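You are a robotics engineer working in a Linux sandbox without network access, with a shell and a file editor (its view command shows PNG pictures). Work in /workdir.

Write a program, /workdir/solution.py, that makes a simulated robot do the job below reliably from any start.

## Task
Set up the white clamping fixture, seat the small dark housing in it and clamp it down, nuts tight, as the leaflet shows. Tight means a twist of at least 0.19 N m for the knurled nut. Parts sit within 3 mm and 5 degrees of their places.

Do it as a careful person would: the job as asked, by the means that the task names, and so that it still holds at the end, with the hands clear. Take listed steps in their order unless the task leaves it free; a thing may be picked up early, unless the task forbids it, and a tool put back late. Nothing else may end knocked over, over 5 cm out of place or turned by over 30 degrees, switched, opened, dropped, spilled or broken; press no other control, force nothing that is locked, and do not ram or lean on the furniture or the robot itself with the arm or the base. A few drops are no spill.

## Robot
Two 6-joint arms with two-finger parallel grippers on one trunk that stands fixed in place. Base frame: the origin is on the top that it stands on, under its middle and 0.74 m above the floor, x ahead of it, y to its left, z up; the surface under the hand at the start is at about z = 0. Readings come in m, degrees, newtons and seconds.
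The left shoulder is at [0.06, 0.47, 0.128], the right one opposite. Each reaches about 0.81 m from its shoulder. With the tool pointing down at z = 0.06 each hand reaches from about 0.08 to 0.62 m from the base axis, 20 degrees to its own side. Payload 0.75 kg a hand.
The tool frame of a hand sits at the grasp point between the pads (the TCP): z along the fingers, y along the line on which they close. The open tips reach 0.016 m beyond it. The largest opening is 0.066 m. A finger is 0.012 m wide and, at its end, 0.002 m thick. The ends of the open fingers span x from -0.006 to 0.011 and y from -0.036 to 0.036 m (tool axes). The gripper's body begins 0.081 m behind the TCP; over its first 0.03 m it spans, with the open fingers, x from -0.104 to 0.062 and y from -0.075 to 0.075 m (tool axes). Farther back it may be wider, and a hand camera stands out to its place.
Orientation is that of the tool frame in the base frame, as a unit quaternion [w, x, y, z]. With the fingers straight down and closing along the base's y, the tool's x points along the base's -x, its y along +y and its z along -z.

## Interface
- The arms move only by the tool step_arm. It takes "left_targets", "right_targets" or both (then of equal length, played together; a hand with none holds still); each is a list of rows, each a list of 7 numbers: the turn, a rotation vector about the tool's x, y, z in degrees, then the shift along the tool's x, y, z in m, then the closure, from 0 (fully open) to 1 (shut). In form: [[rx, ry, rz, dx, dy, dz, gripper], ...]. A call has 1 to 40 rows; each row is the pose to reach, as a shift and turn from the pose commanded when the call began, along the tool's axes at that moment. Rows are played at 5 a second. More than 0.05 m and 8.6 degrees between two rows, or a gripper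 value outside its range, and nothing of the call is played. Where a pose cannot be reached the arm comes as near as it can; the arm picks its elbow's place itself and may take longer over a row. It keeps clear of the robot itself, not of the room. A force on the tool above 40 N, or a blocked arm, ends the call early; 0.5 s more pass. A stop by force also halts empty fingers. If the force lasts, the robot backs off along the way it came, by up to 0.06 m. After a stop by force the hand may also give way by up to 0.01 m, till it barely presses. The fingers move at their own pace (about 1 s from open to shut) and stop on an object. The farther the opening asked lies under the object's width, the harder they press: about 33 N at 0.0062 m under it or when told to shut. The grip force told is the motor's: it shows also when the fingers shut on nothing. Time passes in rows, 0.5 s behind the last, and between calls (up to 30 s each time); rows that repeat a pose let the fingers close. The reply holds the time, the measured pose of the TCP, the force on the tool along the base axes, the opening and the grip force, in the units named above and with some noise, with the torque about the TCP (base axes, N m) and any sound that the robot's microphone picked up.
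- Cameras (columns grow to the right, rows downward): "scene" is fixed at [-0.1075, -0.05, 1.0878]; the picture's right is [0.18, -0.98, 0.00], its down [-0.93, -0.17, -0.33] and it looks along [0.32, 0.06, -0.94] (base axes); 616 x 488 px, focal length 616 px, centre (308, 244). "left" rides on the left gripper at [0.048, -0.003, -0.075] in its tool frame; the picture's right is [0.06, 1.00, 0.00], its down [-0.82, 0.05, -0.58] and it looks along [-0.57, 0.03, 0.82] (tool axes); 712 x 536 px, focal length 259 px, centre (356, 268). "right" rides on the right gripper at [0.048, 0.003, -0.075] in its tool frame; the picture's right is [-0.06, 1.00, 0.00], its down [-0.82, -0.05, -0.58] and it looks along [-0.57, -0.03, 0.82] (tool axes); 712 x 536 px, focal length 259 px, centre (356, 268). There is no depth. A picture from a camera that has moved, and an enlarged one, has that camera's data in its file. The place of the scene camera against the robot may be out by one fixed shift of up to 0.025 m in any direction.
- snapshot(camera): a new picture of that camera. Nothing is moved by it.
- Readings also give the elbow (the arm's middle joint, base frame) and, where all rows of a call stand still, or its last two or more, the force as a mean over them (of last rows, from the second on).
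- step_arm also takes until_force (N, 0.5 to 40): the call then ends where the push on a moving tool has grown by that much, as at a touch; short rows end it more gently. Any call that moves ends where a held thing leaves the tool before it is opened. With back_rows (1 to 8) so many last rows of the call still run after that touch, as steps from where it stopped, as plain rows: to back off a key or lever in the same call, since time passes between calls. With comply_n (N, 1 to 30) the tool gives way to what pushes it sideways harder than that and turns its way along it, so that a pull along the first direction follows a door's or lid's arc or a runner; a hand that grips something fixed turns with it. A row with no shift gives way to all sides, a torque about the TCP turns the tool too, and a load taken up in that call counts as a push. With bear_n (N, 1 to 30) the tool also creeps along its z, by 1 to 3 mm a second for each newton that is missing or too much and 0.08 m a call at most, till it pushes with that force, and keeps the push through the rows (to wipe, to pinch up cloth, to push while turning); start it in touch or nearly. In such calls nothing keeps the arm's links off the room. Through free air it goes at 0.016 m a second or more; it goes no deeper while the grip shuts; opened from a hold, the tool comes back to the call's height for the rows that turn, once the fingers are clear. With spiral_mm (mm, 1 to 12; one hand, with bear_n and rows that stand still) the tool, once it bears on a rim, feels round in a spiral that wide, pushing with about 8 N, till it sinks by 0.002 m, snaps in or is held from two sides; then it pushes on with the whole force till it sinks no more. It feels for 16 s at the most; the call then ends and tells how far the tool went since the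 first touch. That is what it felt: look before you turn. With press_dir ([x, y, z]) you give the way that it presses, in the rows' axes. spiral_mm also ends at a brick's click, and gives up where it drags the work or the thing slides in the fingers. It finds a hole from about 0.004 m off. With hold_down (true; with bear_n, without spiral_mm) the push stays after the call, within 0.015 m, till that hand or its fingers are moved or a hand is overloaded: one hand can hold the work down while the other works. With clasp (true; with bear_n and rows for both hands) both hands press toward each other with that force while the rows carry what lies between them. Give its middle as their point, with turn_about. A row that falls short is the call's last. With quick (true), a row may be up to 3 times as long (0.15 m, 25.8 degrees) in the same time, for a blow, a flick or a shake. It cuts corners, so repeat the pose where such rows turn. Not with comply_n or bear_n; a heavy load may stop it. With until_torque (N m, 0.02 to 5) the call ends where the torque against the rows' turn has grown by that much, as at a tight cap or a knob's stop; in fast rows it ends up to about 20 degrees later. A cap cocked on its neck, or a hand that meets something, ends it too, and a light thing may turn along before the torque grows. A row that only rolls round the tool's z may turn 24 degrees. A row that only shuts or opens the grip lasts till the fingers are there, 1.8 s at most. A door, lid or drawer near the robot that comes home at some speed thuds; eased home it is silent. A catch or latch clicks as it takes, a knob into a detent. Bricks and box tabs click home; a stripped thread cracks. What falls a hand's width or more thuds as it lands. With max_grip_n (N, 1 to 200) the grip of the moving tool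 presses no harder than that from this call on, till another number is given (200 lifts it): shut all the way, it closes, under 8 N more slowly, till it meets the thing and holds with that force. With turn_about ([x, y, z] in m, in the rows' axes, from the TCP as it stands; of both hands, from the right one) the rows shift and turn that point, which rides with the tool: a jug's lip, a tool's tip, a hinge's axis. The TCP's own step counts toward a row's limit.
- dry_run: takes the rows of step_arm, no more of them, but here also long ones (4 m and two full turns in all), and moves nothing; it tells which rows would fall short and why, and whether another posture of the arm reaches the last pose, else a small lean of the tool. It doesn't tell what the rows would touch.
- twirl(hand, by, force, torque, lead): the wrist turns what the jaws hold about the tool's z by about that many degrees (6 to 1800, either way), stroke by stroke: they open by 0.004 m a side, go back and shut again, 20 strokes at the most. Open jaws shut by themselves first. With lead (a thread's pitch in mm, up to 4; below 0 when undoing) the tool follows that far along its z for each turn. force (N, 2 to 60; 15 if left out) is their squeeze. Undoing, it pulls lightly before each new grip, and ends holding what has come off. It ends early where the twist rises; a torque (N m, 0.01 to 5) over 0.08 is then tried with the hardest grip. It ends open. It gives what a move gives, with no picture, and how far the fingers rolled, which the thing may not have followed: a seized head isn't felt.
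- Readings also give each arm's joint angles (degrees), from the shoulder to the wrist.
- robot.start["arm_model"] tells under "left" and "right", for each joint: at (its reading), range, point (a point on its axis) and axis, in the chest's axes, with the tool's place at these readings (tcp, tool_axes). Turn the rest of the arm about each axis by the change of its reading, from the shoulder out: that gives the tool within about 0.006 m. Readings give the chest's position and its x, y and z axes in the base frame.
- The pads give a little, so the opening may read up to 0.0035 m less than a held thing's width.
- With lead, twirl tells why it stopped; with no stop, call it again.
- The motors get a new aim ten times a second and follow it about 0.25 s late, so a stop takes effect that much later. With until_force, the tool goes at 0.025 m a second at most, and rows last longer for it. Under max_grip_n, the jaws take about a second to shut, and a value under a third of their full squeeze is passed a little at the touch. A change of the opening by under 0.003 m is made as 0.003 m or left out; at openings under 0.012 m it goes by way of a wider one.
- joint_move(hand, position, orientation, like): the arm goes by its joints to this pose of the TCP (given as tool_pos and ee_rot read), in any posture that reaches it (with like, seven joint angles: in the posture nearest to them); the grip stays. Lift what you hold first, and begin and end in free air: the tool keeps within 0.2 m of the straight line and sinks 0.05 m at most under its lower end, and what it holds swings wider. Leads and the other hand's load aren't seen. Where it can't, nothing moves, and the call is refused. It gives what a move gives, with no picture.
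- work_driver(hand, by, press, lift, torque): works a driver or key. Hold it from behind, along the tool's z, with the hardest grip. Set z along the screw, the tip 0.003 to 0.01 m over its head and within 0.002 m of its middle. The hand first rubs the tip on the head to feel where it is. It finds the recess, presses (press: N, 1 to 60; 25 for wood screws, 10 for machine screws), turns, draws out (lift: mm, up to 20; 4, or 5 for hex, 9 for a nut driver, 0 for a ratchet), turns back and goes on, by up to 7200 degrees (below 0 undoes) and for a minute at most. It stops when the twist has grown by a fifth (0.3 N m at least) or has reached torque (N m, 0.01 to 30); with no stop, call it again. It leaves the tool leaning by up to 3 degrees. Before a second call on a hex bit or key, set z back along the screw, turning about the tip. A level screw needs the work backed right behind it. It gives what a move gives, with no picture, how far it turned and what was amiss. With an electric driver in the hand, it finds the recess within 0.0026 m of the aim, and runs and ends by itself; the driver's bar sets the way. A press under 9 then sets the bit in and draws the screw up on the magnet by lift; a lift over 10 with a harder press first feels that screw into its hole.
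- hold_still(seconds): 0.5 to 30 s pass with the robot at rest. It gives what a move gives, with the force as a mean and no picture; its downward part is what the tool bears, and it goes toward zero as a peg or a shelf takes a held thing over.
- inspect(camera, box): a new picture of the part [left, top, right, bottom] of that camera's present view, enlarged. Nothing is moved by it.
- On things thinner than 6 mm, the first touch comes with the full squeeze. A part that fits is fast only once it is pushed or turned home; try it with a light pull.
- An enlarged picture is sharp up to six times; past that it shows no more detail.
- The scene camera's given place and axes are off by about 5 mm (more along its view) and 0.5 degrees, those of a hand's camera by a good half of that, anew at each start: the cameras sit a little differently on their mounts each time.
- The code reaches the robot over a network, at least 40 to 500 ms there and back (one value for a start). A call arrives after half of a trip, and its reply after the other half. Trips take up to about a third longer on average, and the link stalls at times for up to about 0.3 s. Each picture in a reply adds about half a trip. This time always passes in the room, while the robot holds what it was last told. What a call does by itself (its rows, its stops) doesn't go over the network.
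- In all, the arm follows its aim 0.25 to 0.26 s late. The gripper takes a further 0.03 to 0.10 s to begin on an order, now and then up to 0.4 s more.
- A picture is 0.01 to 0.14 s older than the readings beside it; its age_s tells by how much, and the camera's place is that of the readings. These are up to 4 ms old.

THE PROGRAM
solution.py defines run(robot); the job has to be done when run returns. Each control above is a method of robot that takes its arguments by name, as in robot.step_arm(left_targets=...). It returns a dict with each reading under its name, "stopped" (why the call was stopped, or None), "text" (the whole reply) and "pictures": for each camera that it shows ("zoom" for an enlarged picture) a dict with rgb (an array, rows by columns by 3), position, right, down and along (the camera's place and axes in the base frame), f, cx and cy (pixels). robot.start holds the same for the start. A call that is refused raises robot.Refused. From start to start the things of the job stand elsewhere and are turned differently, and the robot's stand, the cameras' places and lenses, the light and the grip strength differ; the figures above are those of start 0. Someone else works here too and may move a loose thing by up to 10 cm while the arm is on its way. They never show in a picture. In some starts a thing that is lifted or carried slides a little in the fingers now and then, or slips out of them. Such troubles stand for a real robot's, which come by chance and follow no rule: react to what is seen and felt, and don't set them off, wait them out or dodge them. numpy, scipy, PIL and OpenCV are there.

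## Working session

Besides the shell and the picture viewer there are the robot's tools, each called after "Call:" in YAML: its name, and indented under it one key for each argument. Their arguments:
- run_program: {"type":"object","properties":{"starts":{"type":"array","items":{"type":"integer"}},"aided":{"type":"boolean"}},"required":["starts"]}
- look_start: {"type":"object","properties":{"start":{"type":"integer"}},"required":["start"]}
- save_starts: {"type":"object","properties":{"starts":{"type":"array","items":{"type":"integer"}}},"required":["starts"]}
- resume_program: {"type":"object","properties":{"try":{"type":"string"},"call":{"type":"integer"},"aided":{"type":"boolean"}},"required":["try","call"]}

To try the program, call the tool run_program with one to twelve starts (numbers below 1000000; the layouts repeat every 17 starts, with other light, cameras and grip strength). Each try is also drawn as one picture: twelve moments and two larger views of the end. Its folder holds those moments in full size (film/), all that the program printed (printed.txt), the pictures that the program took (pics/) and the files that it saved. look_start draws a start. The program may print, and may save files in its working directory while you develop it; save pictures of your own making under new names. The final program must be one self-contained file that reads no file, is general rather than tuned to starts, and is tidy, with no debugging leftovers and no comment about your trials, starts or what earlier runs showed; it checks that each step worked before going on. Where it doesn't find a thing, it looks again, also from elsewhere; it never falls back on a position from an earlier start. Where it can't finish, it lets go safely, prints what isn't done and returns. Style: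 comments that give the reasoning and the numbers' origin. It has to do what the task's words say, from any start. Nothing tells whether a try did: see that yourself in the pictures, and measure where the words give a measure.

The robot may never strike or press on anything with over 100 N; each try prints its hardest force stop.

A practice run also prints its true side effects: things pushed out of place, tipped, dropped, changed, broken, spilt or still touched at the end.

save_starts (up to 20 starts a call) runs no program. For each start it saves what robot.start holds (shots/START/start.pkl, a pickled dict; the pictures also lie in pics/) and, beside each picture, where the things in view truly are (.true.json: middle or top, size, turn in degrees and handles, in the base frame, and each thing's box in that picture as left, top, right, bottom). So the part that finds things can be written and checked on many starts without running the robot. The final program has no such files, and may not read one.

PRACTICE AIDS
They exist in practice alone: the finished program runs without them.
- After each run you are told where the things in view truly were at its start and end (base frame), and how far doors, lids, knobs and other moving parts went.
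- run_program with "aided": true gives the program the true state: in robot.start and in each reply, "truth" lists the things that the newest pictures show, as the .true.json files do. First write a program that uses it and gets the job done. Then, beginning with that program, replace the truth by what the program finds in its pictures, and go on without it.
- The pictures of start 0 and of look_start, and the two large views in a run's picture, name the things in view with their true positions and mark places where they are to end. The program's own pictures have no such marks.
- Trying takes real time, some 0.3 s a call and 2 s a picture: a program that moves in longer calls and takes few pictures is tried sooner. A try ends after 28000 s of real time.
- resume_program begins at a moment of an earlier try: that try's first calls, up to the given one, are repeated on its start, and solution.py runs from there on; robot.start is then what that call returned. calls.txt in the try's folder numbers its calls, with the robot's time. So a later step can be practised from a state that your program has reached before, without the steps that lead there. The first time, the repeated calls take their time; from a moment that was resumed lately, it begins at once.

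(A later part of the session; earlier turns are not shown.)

```bash
cd /workdir; cat src/g_bench.py
```

```text
# ---------------------------------------------------------------- what is known of the work place

class Bench:
    """Keeps the places of the fixture and the parts, takes the pictures and calibrates the arms by them."""

    def __init__(self, link):
        self.link = link
        self.arms = [Arm(link, side) for side in ('left', 'right')]
        self.mats = {name: mat_chroma(picture) for name, picture in link.robot.start['pictures'].items()}
        self.scene_lens = link.robot.start['pictures']['scene']
        self.scene_pose = camera_pose(self.scene_lens)
        self.fixture = None
        self.leaflet = pose(p=(0.12, 0.12, 0))  # in the fixture's frame
        self.sightings = []  # of the fixture: arm, joint readings, pose in the camera's frame, weight
        self.loose, self.placed = [], []
        self.mistaken = []  # finds that a close look did not bear out
        self.slipped = []  # parts that have left the hand, where they were last seen
        self.upset = False  # something has gone wrong, so a part may have toppled

    def things(self, without=()):
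        """Shape and pose of all that stands on the bench."""
        fixed = [(STAND, pose())]
        if self.fixture is not None:
            fixed += [(FIXTURE, self.fixture), (STATION, self.fixture), (LEAFLET, self.fixture @ self.leaflet)]
        return fixed + [(part.kind.shape, part.T) for part in self.loose + self.placed if part not in without and part.held is None]

    def to_come(self):
        """The housing in its seat, which will stand in the hands' way more than any other part."""
        return [(HOUSING.shape, self.fixture @ seat.T) for seat in SEATS if seat.kind is HOUSING]

    def ground(self):
        return Relief([(FIXTURE, self.fixture), (STATION, self.fixture), (LEAFLET, self.fixture @ self.leaflet)])

    def spare(self, kind):
        """The loose parts of a kind, no more of them than there are."""
        missing = kind.count - sum(part.kind is kind for part in self.placed)
        return sorted((part for part in self.loose if part.kind is kind), key=lambda part: (part.doubts, -part.score))[:missing]

    def lacking(self, kinds):
        return [kind for kind in kinds
                if sum(part.kind is kind and not part.doubts for part in self.spare(kind) + self.placed) < kind.count]

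    # -- pictures

    def look(self, arm, point=None, width=None):
        """A picture from the hand; with a point, enlarged to show this width round it."""
        T = arm.tool() @ arm.camera_on_tool()
        window = None if point is None else View(arm.lens, T).window(point, width)
        view = View(self.link.picture(arm.side, window), T, self.mats[arm.side])
        view.ignore(finger_shape(arm.gap), arm.tool(), view.pixels_for([0.7], place(arm.tool()))[0])
        note('view', side=arm.side, q=arm.joints(), gap=arm.gap, T=T, tool=arm.tool())  # DEV
        return view

    def overview(self, point=None, width=None):
        window = None if point is None else View(self.scene_lens, self.scene_pose).window(point, width)
        view = View(self.link.picture('scene', window), self.scene_pose, self.mats['scene'])
        note('view', side='scene', T=self.scene_pose)  # DEV
        return view

    def survey(self):
        """Finds fixture and leaflet with the scene camera, and corrects that camera's place by the fixture.

        The arms stood elsewhere at the start, so the picture from then may show what they hide now.
        """
        self.scene_pose = camera_pose(self.scene_lens)
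        views = self.overview(), View(self.scene_lens, self.scene_pose, self.mats['scene'])
        fit = best_of(find_fixture(view, self.fixture) for view in views)
        note('survey', support=fit.support, T=fit.T)  # DEV
        # Other white things confirm up to 45 % of its outline. Where the hands have found it, a glimpse will do.
        if fit.support > (0.55 if self.fixture is None else 0.3):
            self.fixture = on_mat(fit.T) if self.fixture is None else self.fixture
            self.scene_pose = views[0].T = views[1].T = self.fixture @ inverse(fit.T) @ self.scene_pose
        if self.fixture is not None:
            leaflet = best_of(find_leaflet(view, self.fixture) for view in views)
            if leaflet.support > 0.4:  # an arm may hide half of it
                self.leaflet = inverse(self.fixture) @ leaflet.T

    def take_stock(self, view, kinds):
        """Adds the loose parts that a picture shows. The big, plain ones come first and then hide their lookalikes."""
        ground = self.ground()
        for shape, T in [(STAND, pose()), (LEAFLET, self.fixture @ self.leaflet)] + [(part.kind.shape, part.T) for part in self.placed]:
            view.ignore(shape, T)
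        view.ignore(BOLTS, self.fixture, view.pixels_for([4], place(self.fixture))[0])
        for kind in (HOUSING, PAD, SADDLE, BAR, PACKING, CUP, NUT, WASHER):
            for part in find_parts(view, kind, ground, self.upset) if kind in kinds else []:
                if (apply(inverse(self.fixture), place(part.T))[1] > NEXT_STATION * MM and part.T[0, 3] > BENCH_EDGE * MM
                        and ground.height(place(part.T)) < LOW):
                    self.add(part)
            for part in self.spare(kind):
                if kind is HOUSING:
                    view.ignore(kind.shape, part.T, view.pixels_for([6], place(part.T))[0])

    def add(self, part):
        """Of two finds in one place the surer one stays. Brass that glares all over passes for paint, but never paint for brass."""
        mistaken, slipped = ([other for other in earlier if other.kind is part.kind and apart(other.T, part.T) < 0.012]
                             for earlier in (self.mistaken, self.slipped))
        part.doubts, part.failed_grips = len(mistaken), [other.failed_grips[-1] for other in slipped]
        part.score *= 0.5 ** part.doubts
        if all(part.kind is PACKING if {part.kind, other.kind} == set(AMBER) else part.score > other.score for other in self.rivals(part)):
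            self.settle(part)

    def rivals(self, part):
        return [other for other in self.loose if apart(part.T, other.T) < (part.kind.width + other.kind.width) / 2 * 0.8
                + 0.015 * (part.kind is other.kind and not part.kind.round)]

    def settle(self, part):
        """Takes a find for true, instead of any other in its place."""
        rivals = self.rivals(part)
        self.loose = [other for other in self.loose if other not in rivals] + [part]

    def doubt(self, part):
        """Forgets a find. Should it turn up again in the same place, others are tried first."""
        self.loose.remove(part)
        self.mistaken.append(part)

    def fit_fixture(self, view, spread=(0.3 * DEG,) * 3 + (2 * MM,) * 3, reaches=(8, 5, 3, 2, 2)):
        for part in self.placed + self.spare(HOUSING):
            view.ignore(part.kind.shape, part.T)
        return fit_shape(FIXTURE, view, self.fixture, spread, reaches)

    # -- calibration

    def measure_fingers(self, arm):
        """Where the camera really sits, from the two open fingertips in an enlarged picture."""
        tips = np.array([(3.5 * MM, side * arm.gap / 2, 16 * MM) for side in (1, -1)])
        view = self.look(arm, apply(arm.tool(), tips.mean(0)), 0.075)
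        view.T = arm.mount
        view.blind[:] = 1
        for pixel, depth in zip(*view.project(tips)):
            cv2.circle(view.blind, tuple(map(int, pixel)), int(16 * MM * view.f / depth), 0, -1)
        fingers = finger_shape(arm.gap)
        fits = [fit_shape(fingers, view, pose(p=shift * MM), [0.1 * DEG] * 3 + [3 * MM] * 3, (24, 16, 10, 5, 3, 2), pose())
                for shift in box([0], (-3, 0, 3), (-4, 0, 4))]
        fit = best_of(fits)
        note('fingers', side=arm.side, T=fit.T, support=fit.support)  # DEV
        if fit.support > 0.7:
            arm.tips_seen = apply(inverse(arm.mount) @ fit.T, TIP)
        return fit.support > 0.7

    def sight(self, arm, view, fit):
        """Adds a sighting of the fixture. Besides the fit's own error, each joint is taken to be off by 0.05 degrees."""
        q = arm.joints()
        play = arm.jacobian(q, apply(inverse(arm.tool(q)), place(fit.T))) * 0.05 * DEG
        covariance = np.linalg.inv(fit.information + np.eye(6)) + play @ play.T
        self.sightings.append((arm, q, inverse(view.T) @ fit.T, np.linalg.cholesky(np.linalg.inv(covariance)).T))

    def calibrate(self):
        """Fits both arms' calibration, and the fixture's place on the bench, to all sightings."""
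        def split(x):
            return dict(zip(self.arms, x[3:].reshape(2, -1))), pose(rot(Z, x[2]), (x[0], x[1], 0))

        def errors(x):
            calibrations, fixture = split(x)
            result = [(x[:3] - first[:3]) / spread[:3], x[3:] / spread[3:]]
            for arm, calibration in calibrations.items():
                camera = arm.camera_on_tool(calibration)
                if arm.tips_seen is not None:
                    result.append((apply(camera, arm.tips_seen) - TIP) / (0.3 * MM))
                own = [sighting[1:] for sighting in self.sightings if sighting[0] is arm]
                if own:
                    q, seen, weight = map(np.array, zip(*own))
                    result.append(weight @ difference(arm.tool(q, calibration) @ camera @ seen, fixture)[..., None])
            return np.concatenate([part.ravel() for part in result])

        first = np.r_[self.fixture[:2, 3], heading(self.fixture), *[arm.calibration for arm in self.arms]]
        spread = np.r_[0.02, 0.02, 2 * DEG, Arm.SPREAD, Arm.SPREAD]
        solution = least_squares(errors, first, x_scale=spread, loss='soft_l1', f_scale=2, max_nfev=12, ftol=1e-4)
        calibrations, fixture = split(solution.x)
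        change, self.fixture = fixture @ inverse(self.fixture), fixture
        self.scene_pose = change @ self.scene_pose
        for part in self.loose + self.placed:
            part.T = change @ part.T
        for arm, calibration in calibrations.items():
            arm.calibration = calibration
        note('cal', x=solution.x, cost=solution.cost, n=len(self.sightings))  # DEV
```

```bash
cd /workdir; cat runs/037_start72/printed.txt 2>/dev/null | tail -30 || ls runs | tail; ls runs | tail -12; cat src/h_plan.py
```

```text
[97] Trying again: the nose pad slipped out of the hand (stopped in row 40 (right hand): the held thing left the tool; the commanded pose is now the measured one).
[156] Trying again: no way to bring a nose pad to its place.
[220] FAILED no way to bring a nose pad to its place
036_start71
036_start72
036_start73
036_start74
037_start1034
037_start1035
037_start1036
037_start1037
037_start1038
037_start1039
037_start1040
037_start72


# ---------------------------------------------------------------- choosing hand, grip and posture
# Every choice gets a cost: about 1 for something awkward, infinite for what can't be done.

LEANS = np.array([0, 3, 6, 9, 13, 18, 24, 30, 37, 44, -3, -6, -9, -13, -18, -24, -30, -37, -44]) * DEG
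TIP_CORNERS = np.array([(-1.5, 0, 16), (8.5, 0, 16)]) * MM
CAMERA = np.array([48, 0, -75]) * MM
LOOK_BACK = 0.045  # the hand looks at a part from this far behind its grip
SIGHT = unit(TIP + LOOK_BACK * Z - CAMERA)  # the camera's line of sight to it then, in the tool's axes
LET_GO = 9 * MM  # by how much the fingers open to let go
RELAY = 2.5  # the cost of putting a part down on the mat to take it anew


def grips(kind):
    """The ways to hold a part, as poses of the tool in its frame. The tool may lean about the fingers' line."""
    leans = LEANS[np.abs(LEANS) < 20 * DEG] if kind is HOUSING else LEANS
    R = pointing_down(0, leans)
    corners = R @ TIP_CORNERS.T
    lower = TIP_CORNERS[corners[:, 2].argmin(1)]
    # A far leaning finger grips with its lower corner.
    middle = np.array([2.5, 0, 16]) * MM
    touch = (R @ (middle + 0.6 * np.clip(np.abs(leans) / (20 * DEG) - 0.5, 0, 1)[:, None] * (lower - middle))[..., None])[..., 0]
    poses = pose(R, np.c_[-touch[:, :2], kind.tips - corners[:, 2].min(1)])
    if kind is HOUSING:
        # It is wider than the hand opens, so it is taken by its wall, where the fingers' line passes over its middle.
        # The fingers follow the wall's slope; else the housing would swing by that much as it is lifted.
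        sites = [pose(rot(Z, yaw * DEG), np.r_[site, 0] * MM) @ turned(pose(rot(Z, turn)), rot(X, slope * DEG), 0.112 * Z)
                 for site, yaw, slope in (((16.5, 37.7), -25.3, -11.5), ((16.5, -38), 26.5, 7.5)) for turn in (0, np.pi)]
        return np.concatenate([site @ poses for site in sites])
    return poses


def slant(tools):
    """How far the fingers are from pointing straight down."""
    return np.pi - tilt(tools)


def effort(arm, relief, tools, shifts, gap):
    """The cost of each tool pose, and of the same poses shifted: for joints near their ends and for little room."""
    q = arm.solve(np.stack([shifted(tools, shift) for shift in shifts], -3))
    ease = arm.ease(q).min(-1)
    cost = np.where(ease < 0, np.inf, 2 * (1 - np.minimum(ease, 1)) ** 2)
    able = np.isfinite(cost)
    if able.any():
        room = relief.room(arm, q[able].reshape(-1, 6), gap).reshape(-1, len(shifts)).min(1)
        cost[able] += np.where(room < 0, np.inf, np.interp(room, Relief.MARGINS, (3, 1.5, 0.7, 0.3, 0.1, 0)))
    return cost + 0.1 * np.abs(q[..., 0, 5] - arm.joints()[5])


def picks(arm, relief, part):
    """Tool poses that grip the part, and their costs: a row for each of its grips."""
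    (kind, T), roll = part.stance(), 0
    if kind in STRAPS and tilt(T) > 14 * DEG:
        # A strap that leans far or lies on its side is taken across its width as seen from above.
        roll = np.arctan2(T[2, 1], T[2, 2])
        corners = apply(T, kind.shape.corners)
        T = pose(rot(Z, heading(T)), np.r_[(corners.min(0) + corners.max(0))[:2] / 2, corners[:, 2].min()])
    ways, extra = [pose()], [0]
    if kind in STRAPS:
        # Rolling the hand sideways helps with its reach, and gets a finger under a leaning strap. One that stands
        # on edge is held high up, so that it can be tipped over its lower edge.
        best, high = (0, 7 * MM - kind.tips) if abs(roll) > 60 * DEG else (np.clip(0.6 * roll, -20 * DEG, 20 * DEG), 0)
        choices = list(itertools.product(np.array([0, 7, -7, 14, -14, 21, -21, 28, -28]) * DEG, (0, 2.5 * MM)))
        ways = [raised(turned(pose(), rot(X, angle), kind.tips * Z), lift + max(high, (kind.width / 2 + 3 * MM) * abs(np.sin(angle))))
                for angle, lift in choices]
        extra = [((angle - best) / (12 * DEG)) ** 2 + lift / (2 * MM) for angle, lift in choices]
    if kind is LYING_NUT:
        # The hand may roll round its axis. Taken by its ends, it can only be carried to a better place.
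        choices = list(itertools.product(np.array([0, 15, -15, 30, -30]) * DEG, (0, np.pi / 2)))
        ways = [raised(turned(pose(), rot(Z, turn) @ rot(X, angle), kind.height / 2 * Z), 8 * MM * abs(np.sin(angle)))
                for angle, turn in choices]
        extra = [(angle / (12 * DEG)) ** 2 for angle, _ in choices]
    ways, extra = (np.array(ways)[:, None] @ kind.turns).reshape(-1, 4, 4), np.repeat(extra, len(kind.turns))
    # In a tight spot the hand may come down off the part's middle, along it or across it; and between a round part's turns.
    alongs = np.array([0, 1, -1]) * min(0.22 * kind.width, 8 * MM) if kind.round else (0, 0.014, -0.014, 0.026, -0.026) if kind in STRAPS else [0]
    offsets = itertools.product((0, 5 * DEG, -5 * DEG) if kind.round else [0], alongs, [0] if kind is HOUSING else (0, 3.5 * MM, -3.5 * MM))
    all_tools, costs = [], []
    for turn, along, across in offsets:
        tools = T @ pose(rot(Z, turn)) @ ways @ shifted(grips(kind), (along, across, 0))[:, None]
        cost = effort(arm, relief, tools, (0, -LOOK_BACK * tools[..., :3, 2]), kind.gap)
        for R in part.failed_grips:
            cost = cost + 1.5 * ((axes(tools) * R).sum((-1, -2)) > 1 + 2 * np.cos(20 * DEG))
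        if kind is not part.kind:
            # The hand leans over the toppled part's top, so that it can stand it up by leaning the other way.
            cost = cost + (slant(inverse(part.T) @ tools) / (22 * DEG)) ** 2
        grazing = np.clip(np.arccos(-(axes(tools) @ SIGHT)[..., 2]) / (10 * DEG) - 4.5, 0, None)
        all_tools.append(tools)
        costs.append(cost + extra + (slant(tools) / (30 * DEG)) ** 2 + grazing ** 2 + abs(along) / 0.014 + abs(across) / 0.0035)
        if costs[0].min() < 2 or arm.ease(arm.solve(tools)).max() < 0 or kind.round and across < 0 and np.isfinite(np.min(costs)):
            break
    return np.concatenate(all_tools, 1), np.concatenate(costs, 1)


def placings(arm, relief, seat, fixture, held):
    """Tool poses that have the part in its seat, and their costs: a row for each way that it may lie in the hand."""
    kind = seat.kind
    tools = fixture @ seat.T @ kind.turns @ inverse(held)[:, None]
    cost = effort(arm, relief, tools, np.outer(np.linspace(seat.release, seat.hover, 3), Z), min(kind.width + 8 * MM, arm.OPENING))
    sideways = 0 if kind is HOUSING else np.abs(tools[..., 2, 1]) / np.sin(8 * DEG)
    # A small part's distance from the camera is hard to tell. Seen aslant, that shows as an error to the side;
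    # and a nut that is seen end-on can't be told from one that stands a few mm higher.
    aslant = np.arccos(-held[:, :3, 2] @ unit(TIP - 0.008 * Z - CAMERA))[:, None] / DEG
    awkward = np.abs(aslant - np.clip(aslant, *{WASHER: (0, 33), NUT: (22, 36)}.get(kind, (0, 180)))) / 6
    return tools, cost + (slant(tools) / (18 * DEG)) ** 2 + sideways ** 2 + awkward ** 2


def round_stud(bench, nut, z, arms):
    """Of these arms the best, and its most upright pose with the fingertips at this level round a nut's stud."""
    relief, middle, options = Relief(bench.things(without=[nut])), np.r_[nut.T[:2, 3], z + 0.008], []
    for arm in arms:
        R = pointing_down(np.arctan2(*(middle - arm.shoulder)[1::-1]), np.arange(0, 25) * DEG)
        tools = pose(R, middle - 0.008 * R[..., 2])
        options.append((arm, *cheapest(tools, effort(arm, relief, tools, [0], NUT.gap) + (slant(tools) / (5 * DEG)) ** 2)))
    arm, T, cost = min(options, key=lambda option: option[2])
    if not np.isfinite(cost):
        raise Trouble('no hand gets at a nut from above')
    return arm, T


def cheapest(tools, cost):
    index = np.unravel_index(cost.argmin(), cost.shape)
    return tools[index], cost[index]


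def choose(bench, seat):
    """The arm and the part for a seat, what each of its grips costs later on, and which arm seats such a part best."""
    relief, held = Relief(bench.things()), inverse(grips(seat.kind))
    later = {arm: placings(arm, relief, seat, bench.fixture, held)[1].min(1) for arm in bench.arms}
    seater = min(bench.arms, key=lambda arm: later[arm].min())
    options = []
    for part in bench.spare(seat.kind):
        relief = Relief(bench.things(without=[part]))
        for arm in bench.arms:
            onward = np.minimum(later[arm], later[seater].min() + RELAY)
            cost = (picks(arm, relief, part)[1].min(1) + onward).min() + 10 * (arm is part.handed_over_by) + 6 * part.doubts
            options.append((cost, arm, part, onward))
    cost, arm, part, onward = min(options, key=lambda option: option[0], default=(np.inf,) * 4)
    if not np.isfinite(cost):
        for part in bench.spare(seat.kind):
            bench.doubt(part)
        raise Trouble(f'no way to bring a {seat.kind.name} to its place')
    return arm, part, onward, seater, later[seater]


def hemmed_in(bench):
    """Of the parts that come after the housing, those that will be much harder to get at once it is seated."""
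    housing, found = bench.spare(HOUSING), []
    for part in [part for kind in (BAR, WASHER, NUT) for part in bench.spare(kind) if apart(part.T, bench.fixture) < 0.22]:
        now = Relief(bench.things(without=[part]))
        then = Relief(bench.things(without=[part] + housing) + bench.to_come())
        cost, arm = min(((picks(arm, now, part)[1].min(), arm) for arm in bench.arms), key=lambda option: option[0])
        if min(picks(arm, then, part)[1].min() for arm in bench.arms) > cost + RELAY:
            found.append((arm, part))
    return found


def lowest_points(arm):
    """What may meet the mat as a part is put down, in the tool's frame: its corners, the opened fingertips and,
    with 5 mm to spare, the ends of the fingers' rail."""
    tips = [TIP_CORNERS + side * (arm.gap + LET_GO) / 2 * Y for side in (1, -1)]
    return np.vstack([apply(arm.part.held, arm.part.kind.shape.corners), *tips, box((-20, 33), (-80, 80), [-70]) * MM])


def resting_place(bench, arm, taker, onward=0):
    """A tool pose that stands the held part on free mat, where the taker can get at it with a grip that suits it later on."""
    part, relief, later = arm.part, Relief(bench.things()), Relief(bench.things() + bench.to_come())
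    kind = part.kind
    spots = box(np.arange(0.08, 0.5, 0.01), np.arange(-0.42, 0.43, 0.01), [0])
    from_any, from_tall = (cv2.distanceTransform((later.maps[0] <= level).astype(np.uint8), cv2.DIST_L2, 5)[tuple(later.cells(spots).T)]
                           * later.CELL for level in (0, LOW - 0.01))
    free = np.minimum(from_any - (kind.foot + kind.width / 2) / 2, from_tall - kind.size / 2)
    crowded = np.where(free < 0.006, np.inf, 2 * np.clip(1 - free / 0.04, 0, 1) ** 2 + np.clip(1.5 - from_tall / 0.08, 0, 1) ** 2)
    rough = crowded + length(spots - place(part.T))
    for hand in (arm, taker):
        outward = np.arctan2(*(spots - hand.shoulder)[:, 1::-1].T)
        rough += np.clip(1.5 - hand.ease(hand.solve(pose(pointing_down(outward), spots + 0.06 * Z))), 0, None)

    # A part that lies aslant in the hand needn't be set down level: from under its tipping angle it falls on its base.
    # One that was upside down only gets as far as its side. If all else fails, it is put down as it hangs from an upright hand.
    rolls = np.unique(np.linspace(-1, 1, 7) * {PACKING: 50, BAR: 40, SADDLE: 24, NUT: 24, CUP: 12}.get(kind, 0) * DEG)
    side = -np.sign(part.held[2, 1]) if kind in INVERTED and part.held[2, 2] > 0.5 else 0
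    yaws = pose(rot(Z, np.arange(0, 360, 15) * DEG))
    tools = yaws @ np.vstack([pose(rot(X, rolls + side * np.pi / 2)) @ inverse(part.held), [pose(pointing_down(0))]])[:, None]
    tools = shifted(tools, -place(tools @ part.held))
    tools = raised(tools, -apply(tools, lowest_points(arm))[..., 2].min(-1))
    drop = apply(tools @ part.held, kind.shape.corners)[..., 2].min(-1)
    extra = np.r_[(rolls / (25 * DEG)) ** 2, 30][:, None] + (tools[..., 2, 1] / np.sin(25 * DEG)) ** 2 + (drop / 0.005) ** 2
    takes = yaws[:1 if kind.round else None, None, None] @ kind.turns[:, None] @ grips(kind)
    # One that is left on its side has to lie so that the taker can lean over its top.
    lying = (tilt(tools @ part.held) > 60 * DEG) & (kind in LYING)
    top = np.arctan2(*(tools @ part.held)[lying][:, 1::-1, 2].T)
    over_top = pose(pointing_down(top[:, None] + (0, np.pi), np.array([-40, 40]) * DEG), 0.018 * Z)
    footprint = kind.shape.skin[kind.shape.skin[:, 2] < LOW] * (1, 1, 0)
    options = []
    while len(options) < 8 and np.isfinite(rough.min()):
        best = rough.argmin()
        spot, cost = spots[best], crowded[best] + length(spots[best] - place(part.T))
        rough[length(spots - spot) < 0.015] = np.inf
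        under = later.maps[3][tuple(np.moveaxis(later.cells(apply(yaws, footprint) + spot), -1, 0))]  # with 6 mm to spare
        there = shifted(tools, spot)
        cost = cost + np.where(under.any(1), np.inf, 0) + extra + effort(arm, relief, there, (0, 0.03 * Z, -0.03 * there[..., :3, 2]), arm.gap + LET_GO)
        if np.isfinite(cost.min()):
            taking = effort(taker, later, shifted(takes, spot), (0, 0.03 * Z), kind.gap) + (slant(takes) / (30 * DEG)) ** 2
            cost = cost + (taking + np.minimum(onward, 2 * RELAY)).min((1, 2))
            cost[lying] += np.minimum(effort(taker, later, shifted(over_top, spot), (0, 0.03 * Z), kind.gap).min(-1), 20)
            options.append(cheapest(there, cost))
            options = [option for option in options if np.isfinite(option[1])]
    if not options:
        raise Trouble(f'no place to put the {kind.name} down')
    return min(options, key=lambda option: option[1])[0]


def viewpoint(bench, point, distance, unlike=None):
    """An arm, and a pose from which its camera has the point just in front of the fingertips; if need be, from a new side."""
    relief = Relief(bench.things())
    tools = shifted(WASHER.turns @ grips(WASHER)[:, None] @ pose(p=-distance * Z), point)
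    cost = (slant(tools) / (20 * DEG)) ** 2 + (0 if unlike is None else 2 * np.cos(heading(tools) - heading(unlike)))
    options = [(arm, *cheapest(tools, cost + effort(arm, relief, tools, [0], arm.OPENING))) for arm in bench.arms]
    arm, T, cost = min(options, key=lambda option: option[2])
    return (arm, T) if np.isfinite(cost) else (None, None)
```

```bash
cd /workdir; cat src/c_things.py; cat dev/x25.py
```

```text
# ---------------------------------------------------------------- the things of the job
# All sizes are in mm and were measured in enlarged pictures of the parts. A part's frame sits in the
# middle of its underside, with x along its length; the fixture's sits on the bench between the studs.

STUDS = [(x, y) for y in (78, -78) for x in (29, -29)]
STUD_TOP, PLATE_TOP, BLOCK_TOP = 173, 20, 89
CUP_HOLE = (-8, -8.3)
NOSE = (5.5, -8.2)
TIP = np.array([3.5, 0, 16]) * MM  # midway between the fingertips, in the tool's frame


def bolt_heads():
    return [(lathe([(3.5, PLATE_TOP), (3.5, PLATE_TOP + 3)], bolt, 12), Shape.DARK) for bolt in itertools.product((-58, 58), (-212, 114))]


def fixture_shape():
    solids = [(slab(70, 175, 8, (0, PLATE_TOP - 0.6), (0, -49)), Shape.UNSEEN)]
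    solids += bolt_heads()
    solids += [(box((-40, 40), (y - 9, y + 9), (PLATE_TOP, BLOCK_TOP)), Shape.ANY) for y in (-78, 78)]
    for stud in STUDS:
        solids += [(lathe([(3.8, BLOCK_TOP), (3.8, 155.5)], stud, 16), Shape.ANY),
                   (lathe([(4, 155), (4, 170.5), (3, STUD_TOP)], stud, 16), Shape.ANY)]
    return Shape(solids, [(rounded_box(70, 175, 8, PLATE_TOP, (0, -49)), Z, Shape.BRIGHT),
                          (ring(10.1, PLATE_TOP - 0.6, CUP_HOLE), Z, Shape.DARK),
                          (ring(20.8, PLATE_TOP - 0.6, (-5.3, -168.6)), Z, Shape.DARK)])


def strap_shape(thickness, colour, *extra):
    """A 78 x 14 mm strap with two stud holes; seen from either face."""
    holes = [(ring(4.9, z, (x, 0)), side, Shape.ANY) for x in (-29, 29) for z, side in ((thickness, Z), (0, -Z))]
    return Shape([(slab(38.75, 6.75, 2, (0, thickness)), Shape.COLOUR), *extra], holes, colour)


def saddle_shape():
    horn = np.array([(x, y, z) for x, z in ((0, 6), (18, 24), (21, 24), (21, 6)) for y in (-7, 7)], float)
    return strap_shape(6, 'blue', (horn, Shape.COLOUR), (horn * (-1, 1, 1), Shape.COLOUR))


FLANGE = np.array([(-21.5, 50.8), (-5.5, 50.8), (1.5, 49.2), (36.5, 32.6), (40.3, 29), (45.2, 18.5), (46.3, 13),
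                   (46.3, -14), (44.8, -19.5), (40, -29.5), (36.8, -32.3), (2, -50), (-3, -51), (-21, -51),
                   (-25.5, -49.7), (-44.2, -30.5), (-49.3, -18.5), (-50.7, -12), (-50.7, 11), (-49.2, 17.5),
                   (-42.8, 32), (-39.8, 36), (-26.5, 49)])
OPENING = np.array([(-18, 43), (-6, 43), (-1.5, 41.8), (31.5, 26.3), (34.3, 23.5), (37.3, 16.8), (38.2, 12),
                    (38.2, -12.5), (37.2, -17), (34.6, -23), (32, -25.5), (0, -42), (-4, -43.1), (-18.5, -43.1),
                    (-22, -42), (-37, -26), (-41.6, -17), (-42.8, -11), (-42.8, 11), (-41.8, 15.5), (-36.5, 27),
                    (-34, 30.3), (-22, 41.8)])


def housing_shape():
    """Black on the whole, so only the bright machined flange and its two lugs count as edges."""
    long_lug = np.array([(-50.7, -7.5), (-60, -7.3), (-70, -3.3), (-72.2, 0), (-70, 3.2), (-60, 7.1), (-50.7, 7.4)])
    short_lug = np.array([(46.3, 7.5), (55.7, 7.4), (61.6, 5.3), (63.6, 0), (61.6, -5.1), (55.7, -7.1), (46.3, -7.4)])
    outline = np.vstack([FLANGE[:7], short_lug, FLANGE[7:18], long_lug, FLANGE[18:]])
    bowl = np.vstack([at_level(FLANGE, 119.6), at_level(0.95 * FLANGE, 85), ring(24, 45, NOSE, 12)])
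    tubes = lathe([(19, -84), (19, 84)], n=12)[:, [2, 1, 0]] + (0, 0, 100)
    solids = [bowl, tubes, lathe([(20, 0), (22, 45)], NOSE, 12)]
    return Shape([(solid, Shape.UNSEEN) for solid in solids],
                 [(at_level(outline, 120), Z, Shape.BRIGHT), (at_level(OPENING, 120), Z, Shape.DARK)])


def finger_shape(gap):
    """Both fingers in the tool frame: a wedge that thins to the tip, and the bow at its root."""
    wedge = np.array([(8.5, 0, 16), (-1.5, 0, 16), (8.5, 1.5, 16), (-1.5, 1.5, 16),
                      (21.7, 4.3, -41), (22.5, 17.6, -40), (-18.9, 2.5, -58), (-18.9, 22, -58)])
    bow = np.array([(x, y, z) for x, z in ((22, -41), (27.5, -46), (28.5, -53), (26, -80), (-20, -80), (-20, -56))
                    for y in (2.5, 28)])
    return Shape([((solid + (0, gap / MM / 2, 0)) * (1, side, 1), contrast)
                  for solid, contrast in ((wedge, Shape.DARK), (bow, Shape.UNSEEN)) for side in (1, -1)])


LOW = 0.045  # the housing's bowl spreads out above this height; all other parts are lower


class Kind:
    """A kind of part.

    width: across the grip. tips: height of the fingertips over its underside. symmetry: how many turns about
    its upright axis look alike. sure: the share of its outline that a picture has to confirm.
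    """

    def __init__(self, name, count, shape, width, tips, symmetry, sure):
        self.name, self.count, self.shape, self.sure = name, count, shape, sure
        self.width, self.tips = width * MM, tips * MM
        self.gap = min(self.width + (22 if symmetry == 1 else 14) * MM, 0.066)  # of the fingers on their way down
        self.size = 2 * length(shape.corners[:, :2]).max()
        self.foot = length(shape.corners[shape.corners[:, 2] <= LOW, :2]).max()
        self.height = shape.corners[:, 2].max()
        self.round = symmetry > 2
        self.turns = pose(rot(Z, np.arange(symmetry) * 2 * np.pi / symmetry))


ROUND = 24  # a round part is tried in steps of 15 degrees
CUP = Kind('locating cup', 1, Shape([(lathe([(26.8, 10), (26.8, 28.6)]), Shape.UNSEEN), (lathe([(9.8, 0), (9.8, 10)]), Shape.UNSEEN)],
                                    [(ring(26.6, 29), Z, Shape.ANY), (ring(22.2, 29), Z, Shape.ANY)]), 54, 16, ROUND, 0.6)
PAD = Kind('nose pad', 1, Shape([(lathe([(19.5, 0), (19.5, 3)]), Shape.COLOUR)], [(ring(5.7, 3), Z, Shape.ANY)], 'red'), 39, 0, ROUND, 0.4)
PACKING = Kind('packing piece', 2, strap_shape(6, 'amber'), 14, 0, 2, 0.45)
SADDLE = Kind('vee saddle', 2, saddle_shape(), 14, 0, 2, 0.45)
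HOUSING = Kind('housing', 1, housing_shape(), 8, 104, 1, 0.6)
BAR = Kind('clamp bar', 2, strap_shape(12, 'amber'), 14, 4.5, 2, 0.45)
WASHER = Kind('thick washer', 4, Shape([(lathe([(11, 0), (11, 4.5), (10.5, 5)]), Shape.UNSEEN)],
                                       [(ring(10.6, 5), Z, Shape.ANY), (ring(4.7, 4.9), Z, Shape.ANY)]), 22, 0, ROUND, 0.8)
NUT = Kind('knurled nut', 4, Shape([(lathe([(12.4, 5), (12.4, 18.3), (11.9, 19)]), Shape.ANY), (lathe([(9, 0), (9, 5)]), Shape.UNSEEN)],
                                   [(ring(11.8, 19), Z, Shape.ANY), (ring(4.6, 18.8), Z, Shape.ANY)]), 25.5, 3, ROUND, 0.62)
KINDS = CUP, PAD, PACKING, SADDLE, HOUSING, BAR, WASHER, NUT
STRAPS, AMBER = (PACKING, SADDLE, BAR), (PACKING, BAR)


def laid(corners, radius):
    """A round piece, laid on its side along x."""
    return corners[:, ::-1] + (0, 0, radius)


# A part that has toppled is gripped like a kind of its own: a nut by its knurl, a saddle across its horns. For one on
# its side, that kind's x points to the part's top, and its z goes through the part's axis at the height given.
KNURL = Shape([(laid(lathe([(12.5, -7), (12.5, 7)]), 12.5), Shape.ANY)])
LYING_NUT = Kind('nut on its side', 0, Shape(
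    [(laid(lathe(profile), 12.5), Shape.ANY) for profile in ([(12.5, -7), (12.5, 7)], [(8.8, -12), (8.8, -7)])],
    [(laid(ring(4.4, end), 12.5), np.sign(end) * X, Shape.DARK) for end in (7, -12)] + [(laid(ring(8.7, -12.1), 12.5), -X, Shape.ANY)]),
    25.5, 6, 2, 0.77)
LYING_CUP = Kind('cup on its side', 0, Shape(
    [(laid(lathe(profile), 27), Shape.ANY) for profile in ([(26.8, -9), (26.8, 9.5)], [(9.8, -19), (9.8, -9)])],
    [(laid(ring(22.2, 10), 27), X, Shape.ANY)]), 54, 21, 2, 0.6)
LYING_SADDLE = Kind('saddle on its side', 0, Shape([(box((-15, 9), (-39, 39), (0, 14)), Shape.UNSEEN)]), 42, 2, 2, 1)
LYING = {NUT: (LYING_NUT, 12 * MM), CUP: (LYING_CUP, 19 * MM), SADDLE: (LYING_SADDLE, 15 * MM)}
INVERTED = {NUT: Kind('nut on its head', 0, Shape([(lathe([(12.4, 0.7), (12.4, 13.5)]), Shape.ANY), (lathe([(8.9, 14), (8.9, 18.8)]), Shape.UNSEEN)],
                                                  [(ring(8.8, 19), Z, Shape.ANY), (ring(4.6, 18.8), Z, Shape.ANY)]), 25.5, 3, ROUND, 0.62),
            CUP: Kind('cup on its head', 0, Shape([(lathe([(26.8, 0), (26.8, 18.6)]), Shape.UNSEEN)],
                                                  [(ring(26.6, 19), Z, Shape.ANY), (ring(9.6, 29), Z, Shape.ANY)]), 54, 5, ROUND, 0.6)}

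FIXTURE, BOLTS = fixture_shape(), Shape(bolt_heads())
# What is fixed round the fixture, in its frame: the pad's rack with its pedestal, the packing pieces' rack, the
# walls behind and to the left, and the next station with its own parts and leaflet.
NEXT_STATION = -330
BENCH_EDGE = -45  # in the base frame; the mat ends just behind the robot's pole
STATION = Shape([(solid, Shape.UNSEEN) for solid in (
    box((45, 115), (157, 289), (0, 12)), lathe([(15, 0), (15, 22)], (80, 257), 12), box((-45, 0), (172, 262), (0, 8)),
    box((365, 500), (-1200, 1100), (0, 900)), box((-700, 500), (995, 1100), (0, 900)),
    box((-48, 72), (-390, -335), (0, 65)), box((-150, 60), (-1200, -420), (0, 60)), box((60, 160), (-1200, -435), (0, 130)),
    np.array([(x, y, z) for x, z in ((140, 0), (290, 270), (365, 0)) for y in (-1200, -455)], float))])
# The leaflet is an A3 board that leans back by 30 degrees on a stand; its frame sits in the middle of its foot.
LEAFLET = Shape([(np.array([(x + back, y, z) for x, z in ((0, 5), (150, 265)) for back in (0, 2) for y in (-212, 212)], float),
                  Shape.BRIGHT), (np.array([(x, y, z) for x, z in ((4, 0), (154, 260), (200, 0)) for y in (-205, 205)], float),
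                                  Shape.UNSEEN)])
# The robot's own pole, which leans back, and the feet of its arms, in the base frame.
STAND = Shape([(solid, Shape.UNSEEN) for solid in (
    lathe([(44, 0), (44, 12), (28, 40)], n=12), np.vstack([ring(20, 0, n=12), ring(20, 600, (-180, 0), 12)]),
    *[lathe(profile, (60, y), 12) for y in (-470, 470) for profile in ([(108, 0), (108, 15)], [(72, 0), (72, 150)])])])


class Part:
    """One part and where it is. held: its pose in the tool's frame while it is carried."""

    def __init__(self, kind, T, score=1.0):
        self.kind, self.T, self.score = kind, T, score
        self.held = None
        self.doubts = 0  # how often a close look has found nothing here
        self.handed_over_by = None  # the arm that has put it down for the other one
        self.failed_grips = []  # the tool's axes
        self.bears = False  # of a nut: it has come down on its washer
        self.tight_at = None  # of a nut: the wrist's spin at which it was last found tight

    @property
    def middle(self):
        return apply(self.T, self.kind.height / 2 * Z)

    def stance(self):
        """The kind as which it is to be gripped, and that kind's pose."""
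        if self.kind not in LYING or tilt(self.T) < 60 * DEG:
            return self.kind, self.T
        if self.kind in INVERTED and tilt(self.T) > 135 * DEG:
            return INVERTED[self.kind], pose(p=apply(self.T, self.kind.height * Z))
        kind, height = LYING[self.kind]
        return kind, pose(rot(Z, np.arctan2(self.T[1, 2], self.T[0, 2])), apply(self.T, height * Z) - kind.height / 2 * Z)


class Seat:
    """Where a part belongs, in the fixture's frame.

    Heights are those of the part's underside: at the hover it is free of everything, at the entry it meets
    what guides it, a lead lower it is surely in, and at the release the fingers let go.
    """

    def __init__(self, kind, centre, z, entry, hover=None, lead=4.5, release=None, yaw=0):
        self.kind, self.T = kind, pose(rot(Z, yaw * DEG), np.r_[centre, z] * MM)
        self.entry, self.inside = (entry - z) * MM, (entry - lead - z) * MM
        self.hover = self.entry + 14 * MM if hover is None else (hover - z) * MM
        self.release = 0.5 * MM if release is None else (release - z) * MM


THREAD_START, THREAD_LEAD = 168.3 * MM, 1.25 * MM  # a nut slides this far down its M8 stud without being turned

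# In the leaflet's order. The fingers don't fit into the cup, so the pad is let go in its mouth; over a packing
# piece the hand's body would come down on the studs, so it slides the last 4 mm by itself.
SEATS = [Seat(CUP, CUP_HOLE, 11, PLATE_TOP), Seat(PAD, CUP_HOLE, 24.5, 40, lead=-3.5, release=40),
         *[Seat(PACKING, (0, y), BLOCK_TOP, STUD_TOP, release=BLOCK_TOP + 4) for y in (78, -78)],
         *[Seat(SADDLE, (0, y), 95, STUD_TOP, release=97) for y in (78, -78)],
         Seat(HOUSING, (0.2, -2.8), 27, 39, hover=105, yaw=-90),
         *[Seat(BAR, (0, y), 143.5, STUD_TOP, release=144.5) for y in (78, -78)],
         *[Seat(WASHER, stud, 155.5, STUD_TOP, release=159) for stud in STUDS],
         *[Seat(NUT, stud, 160.5, STUD_TOP, lead=1.7, release=165) for stud in STUDS]]


# practice only: opens the hand at random points of a carry, to exercise the recovery
_play=Arm.play
DROP={'rows':None,'rng':None,'done':set()}
def _dropping(self,aims,gap=None,**o):
    if self.part is None or DROP['rows'] is None or gap is not None: return _play(self,aims,gap,**o)
    if len(aims)-2<=DROP['rows']:
        DROP['rows']-=len(aims)-2; return _play(self,aims,gap,**o)
    k=DROP['rows']; DROP['rows']=None; now=(1-self.closure)*self.OPENING; g0=self.gap
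    _play(self,aims[:k+2],[now]*k+[min(g0+.006,.066)]*2); _play(self,[self.aim],0)
    print('DROP',self.part.kind.name,np.round(place(self.tool()),3)); self.lose_aim()
    return 'the held thing left the tool'
Arm.play=_dropping
_pick,_feed,_fill=Job.pick,Job.feed_in,Job.fill
def _pick2(self,arm,part,onward):
    _pick(self,arm,part,onward)
    key=len(self.steps); r=DROP['rng']
    if key not in DROP['done']:
        DROP['done'].add(key)
        p=part.kind is HOUSING
        if r.random()<p: DROP['rows']=int(r.integers(0,24))
def _feed2(self,*a): DROP['rows']=None; return _feed(self,*a)
Job.pick,Job.feed_in=_pick2,_feed2
Job.screw_on=lambda self,seat:self.fill(seat)
_persist=Job.persist
Job.persist=lambda self,step,*a,tries=3:_persist(self,step,*a,tries=tries)
def _run(robot):
    DROP['rng']=np.random.default_rng(int(abs(robot.start['left_tool_pos'][0]*1e4)+abs(robot.start['right_tool_pos'][1]*1e5)))
    job=Job(robot); job.steps=job.steps[:9]
    try: job.work()
    except Trouble as t:
        print('FAILED',t); job.bench.overview()
```

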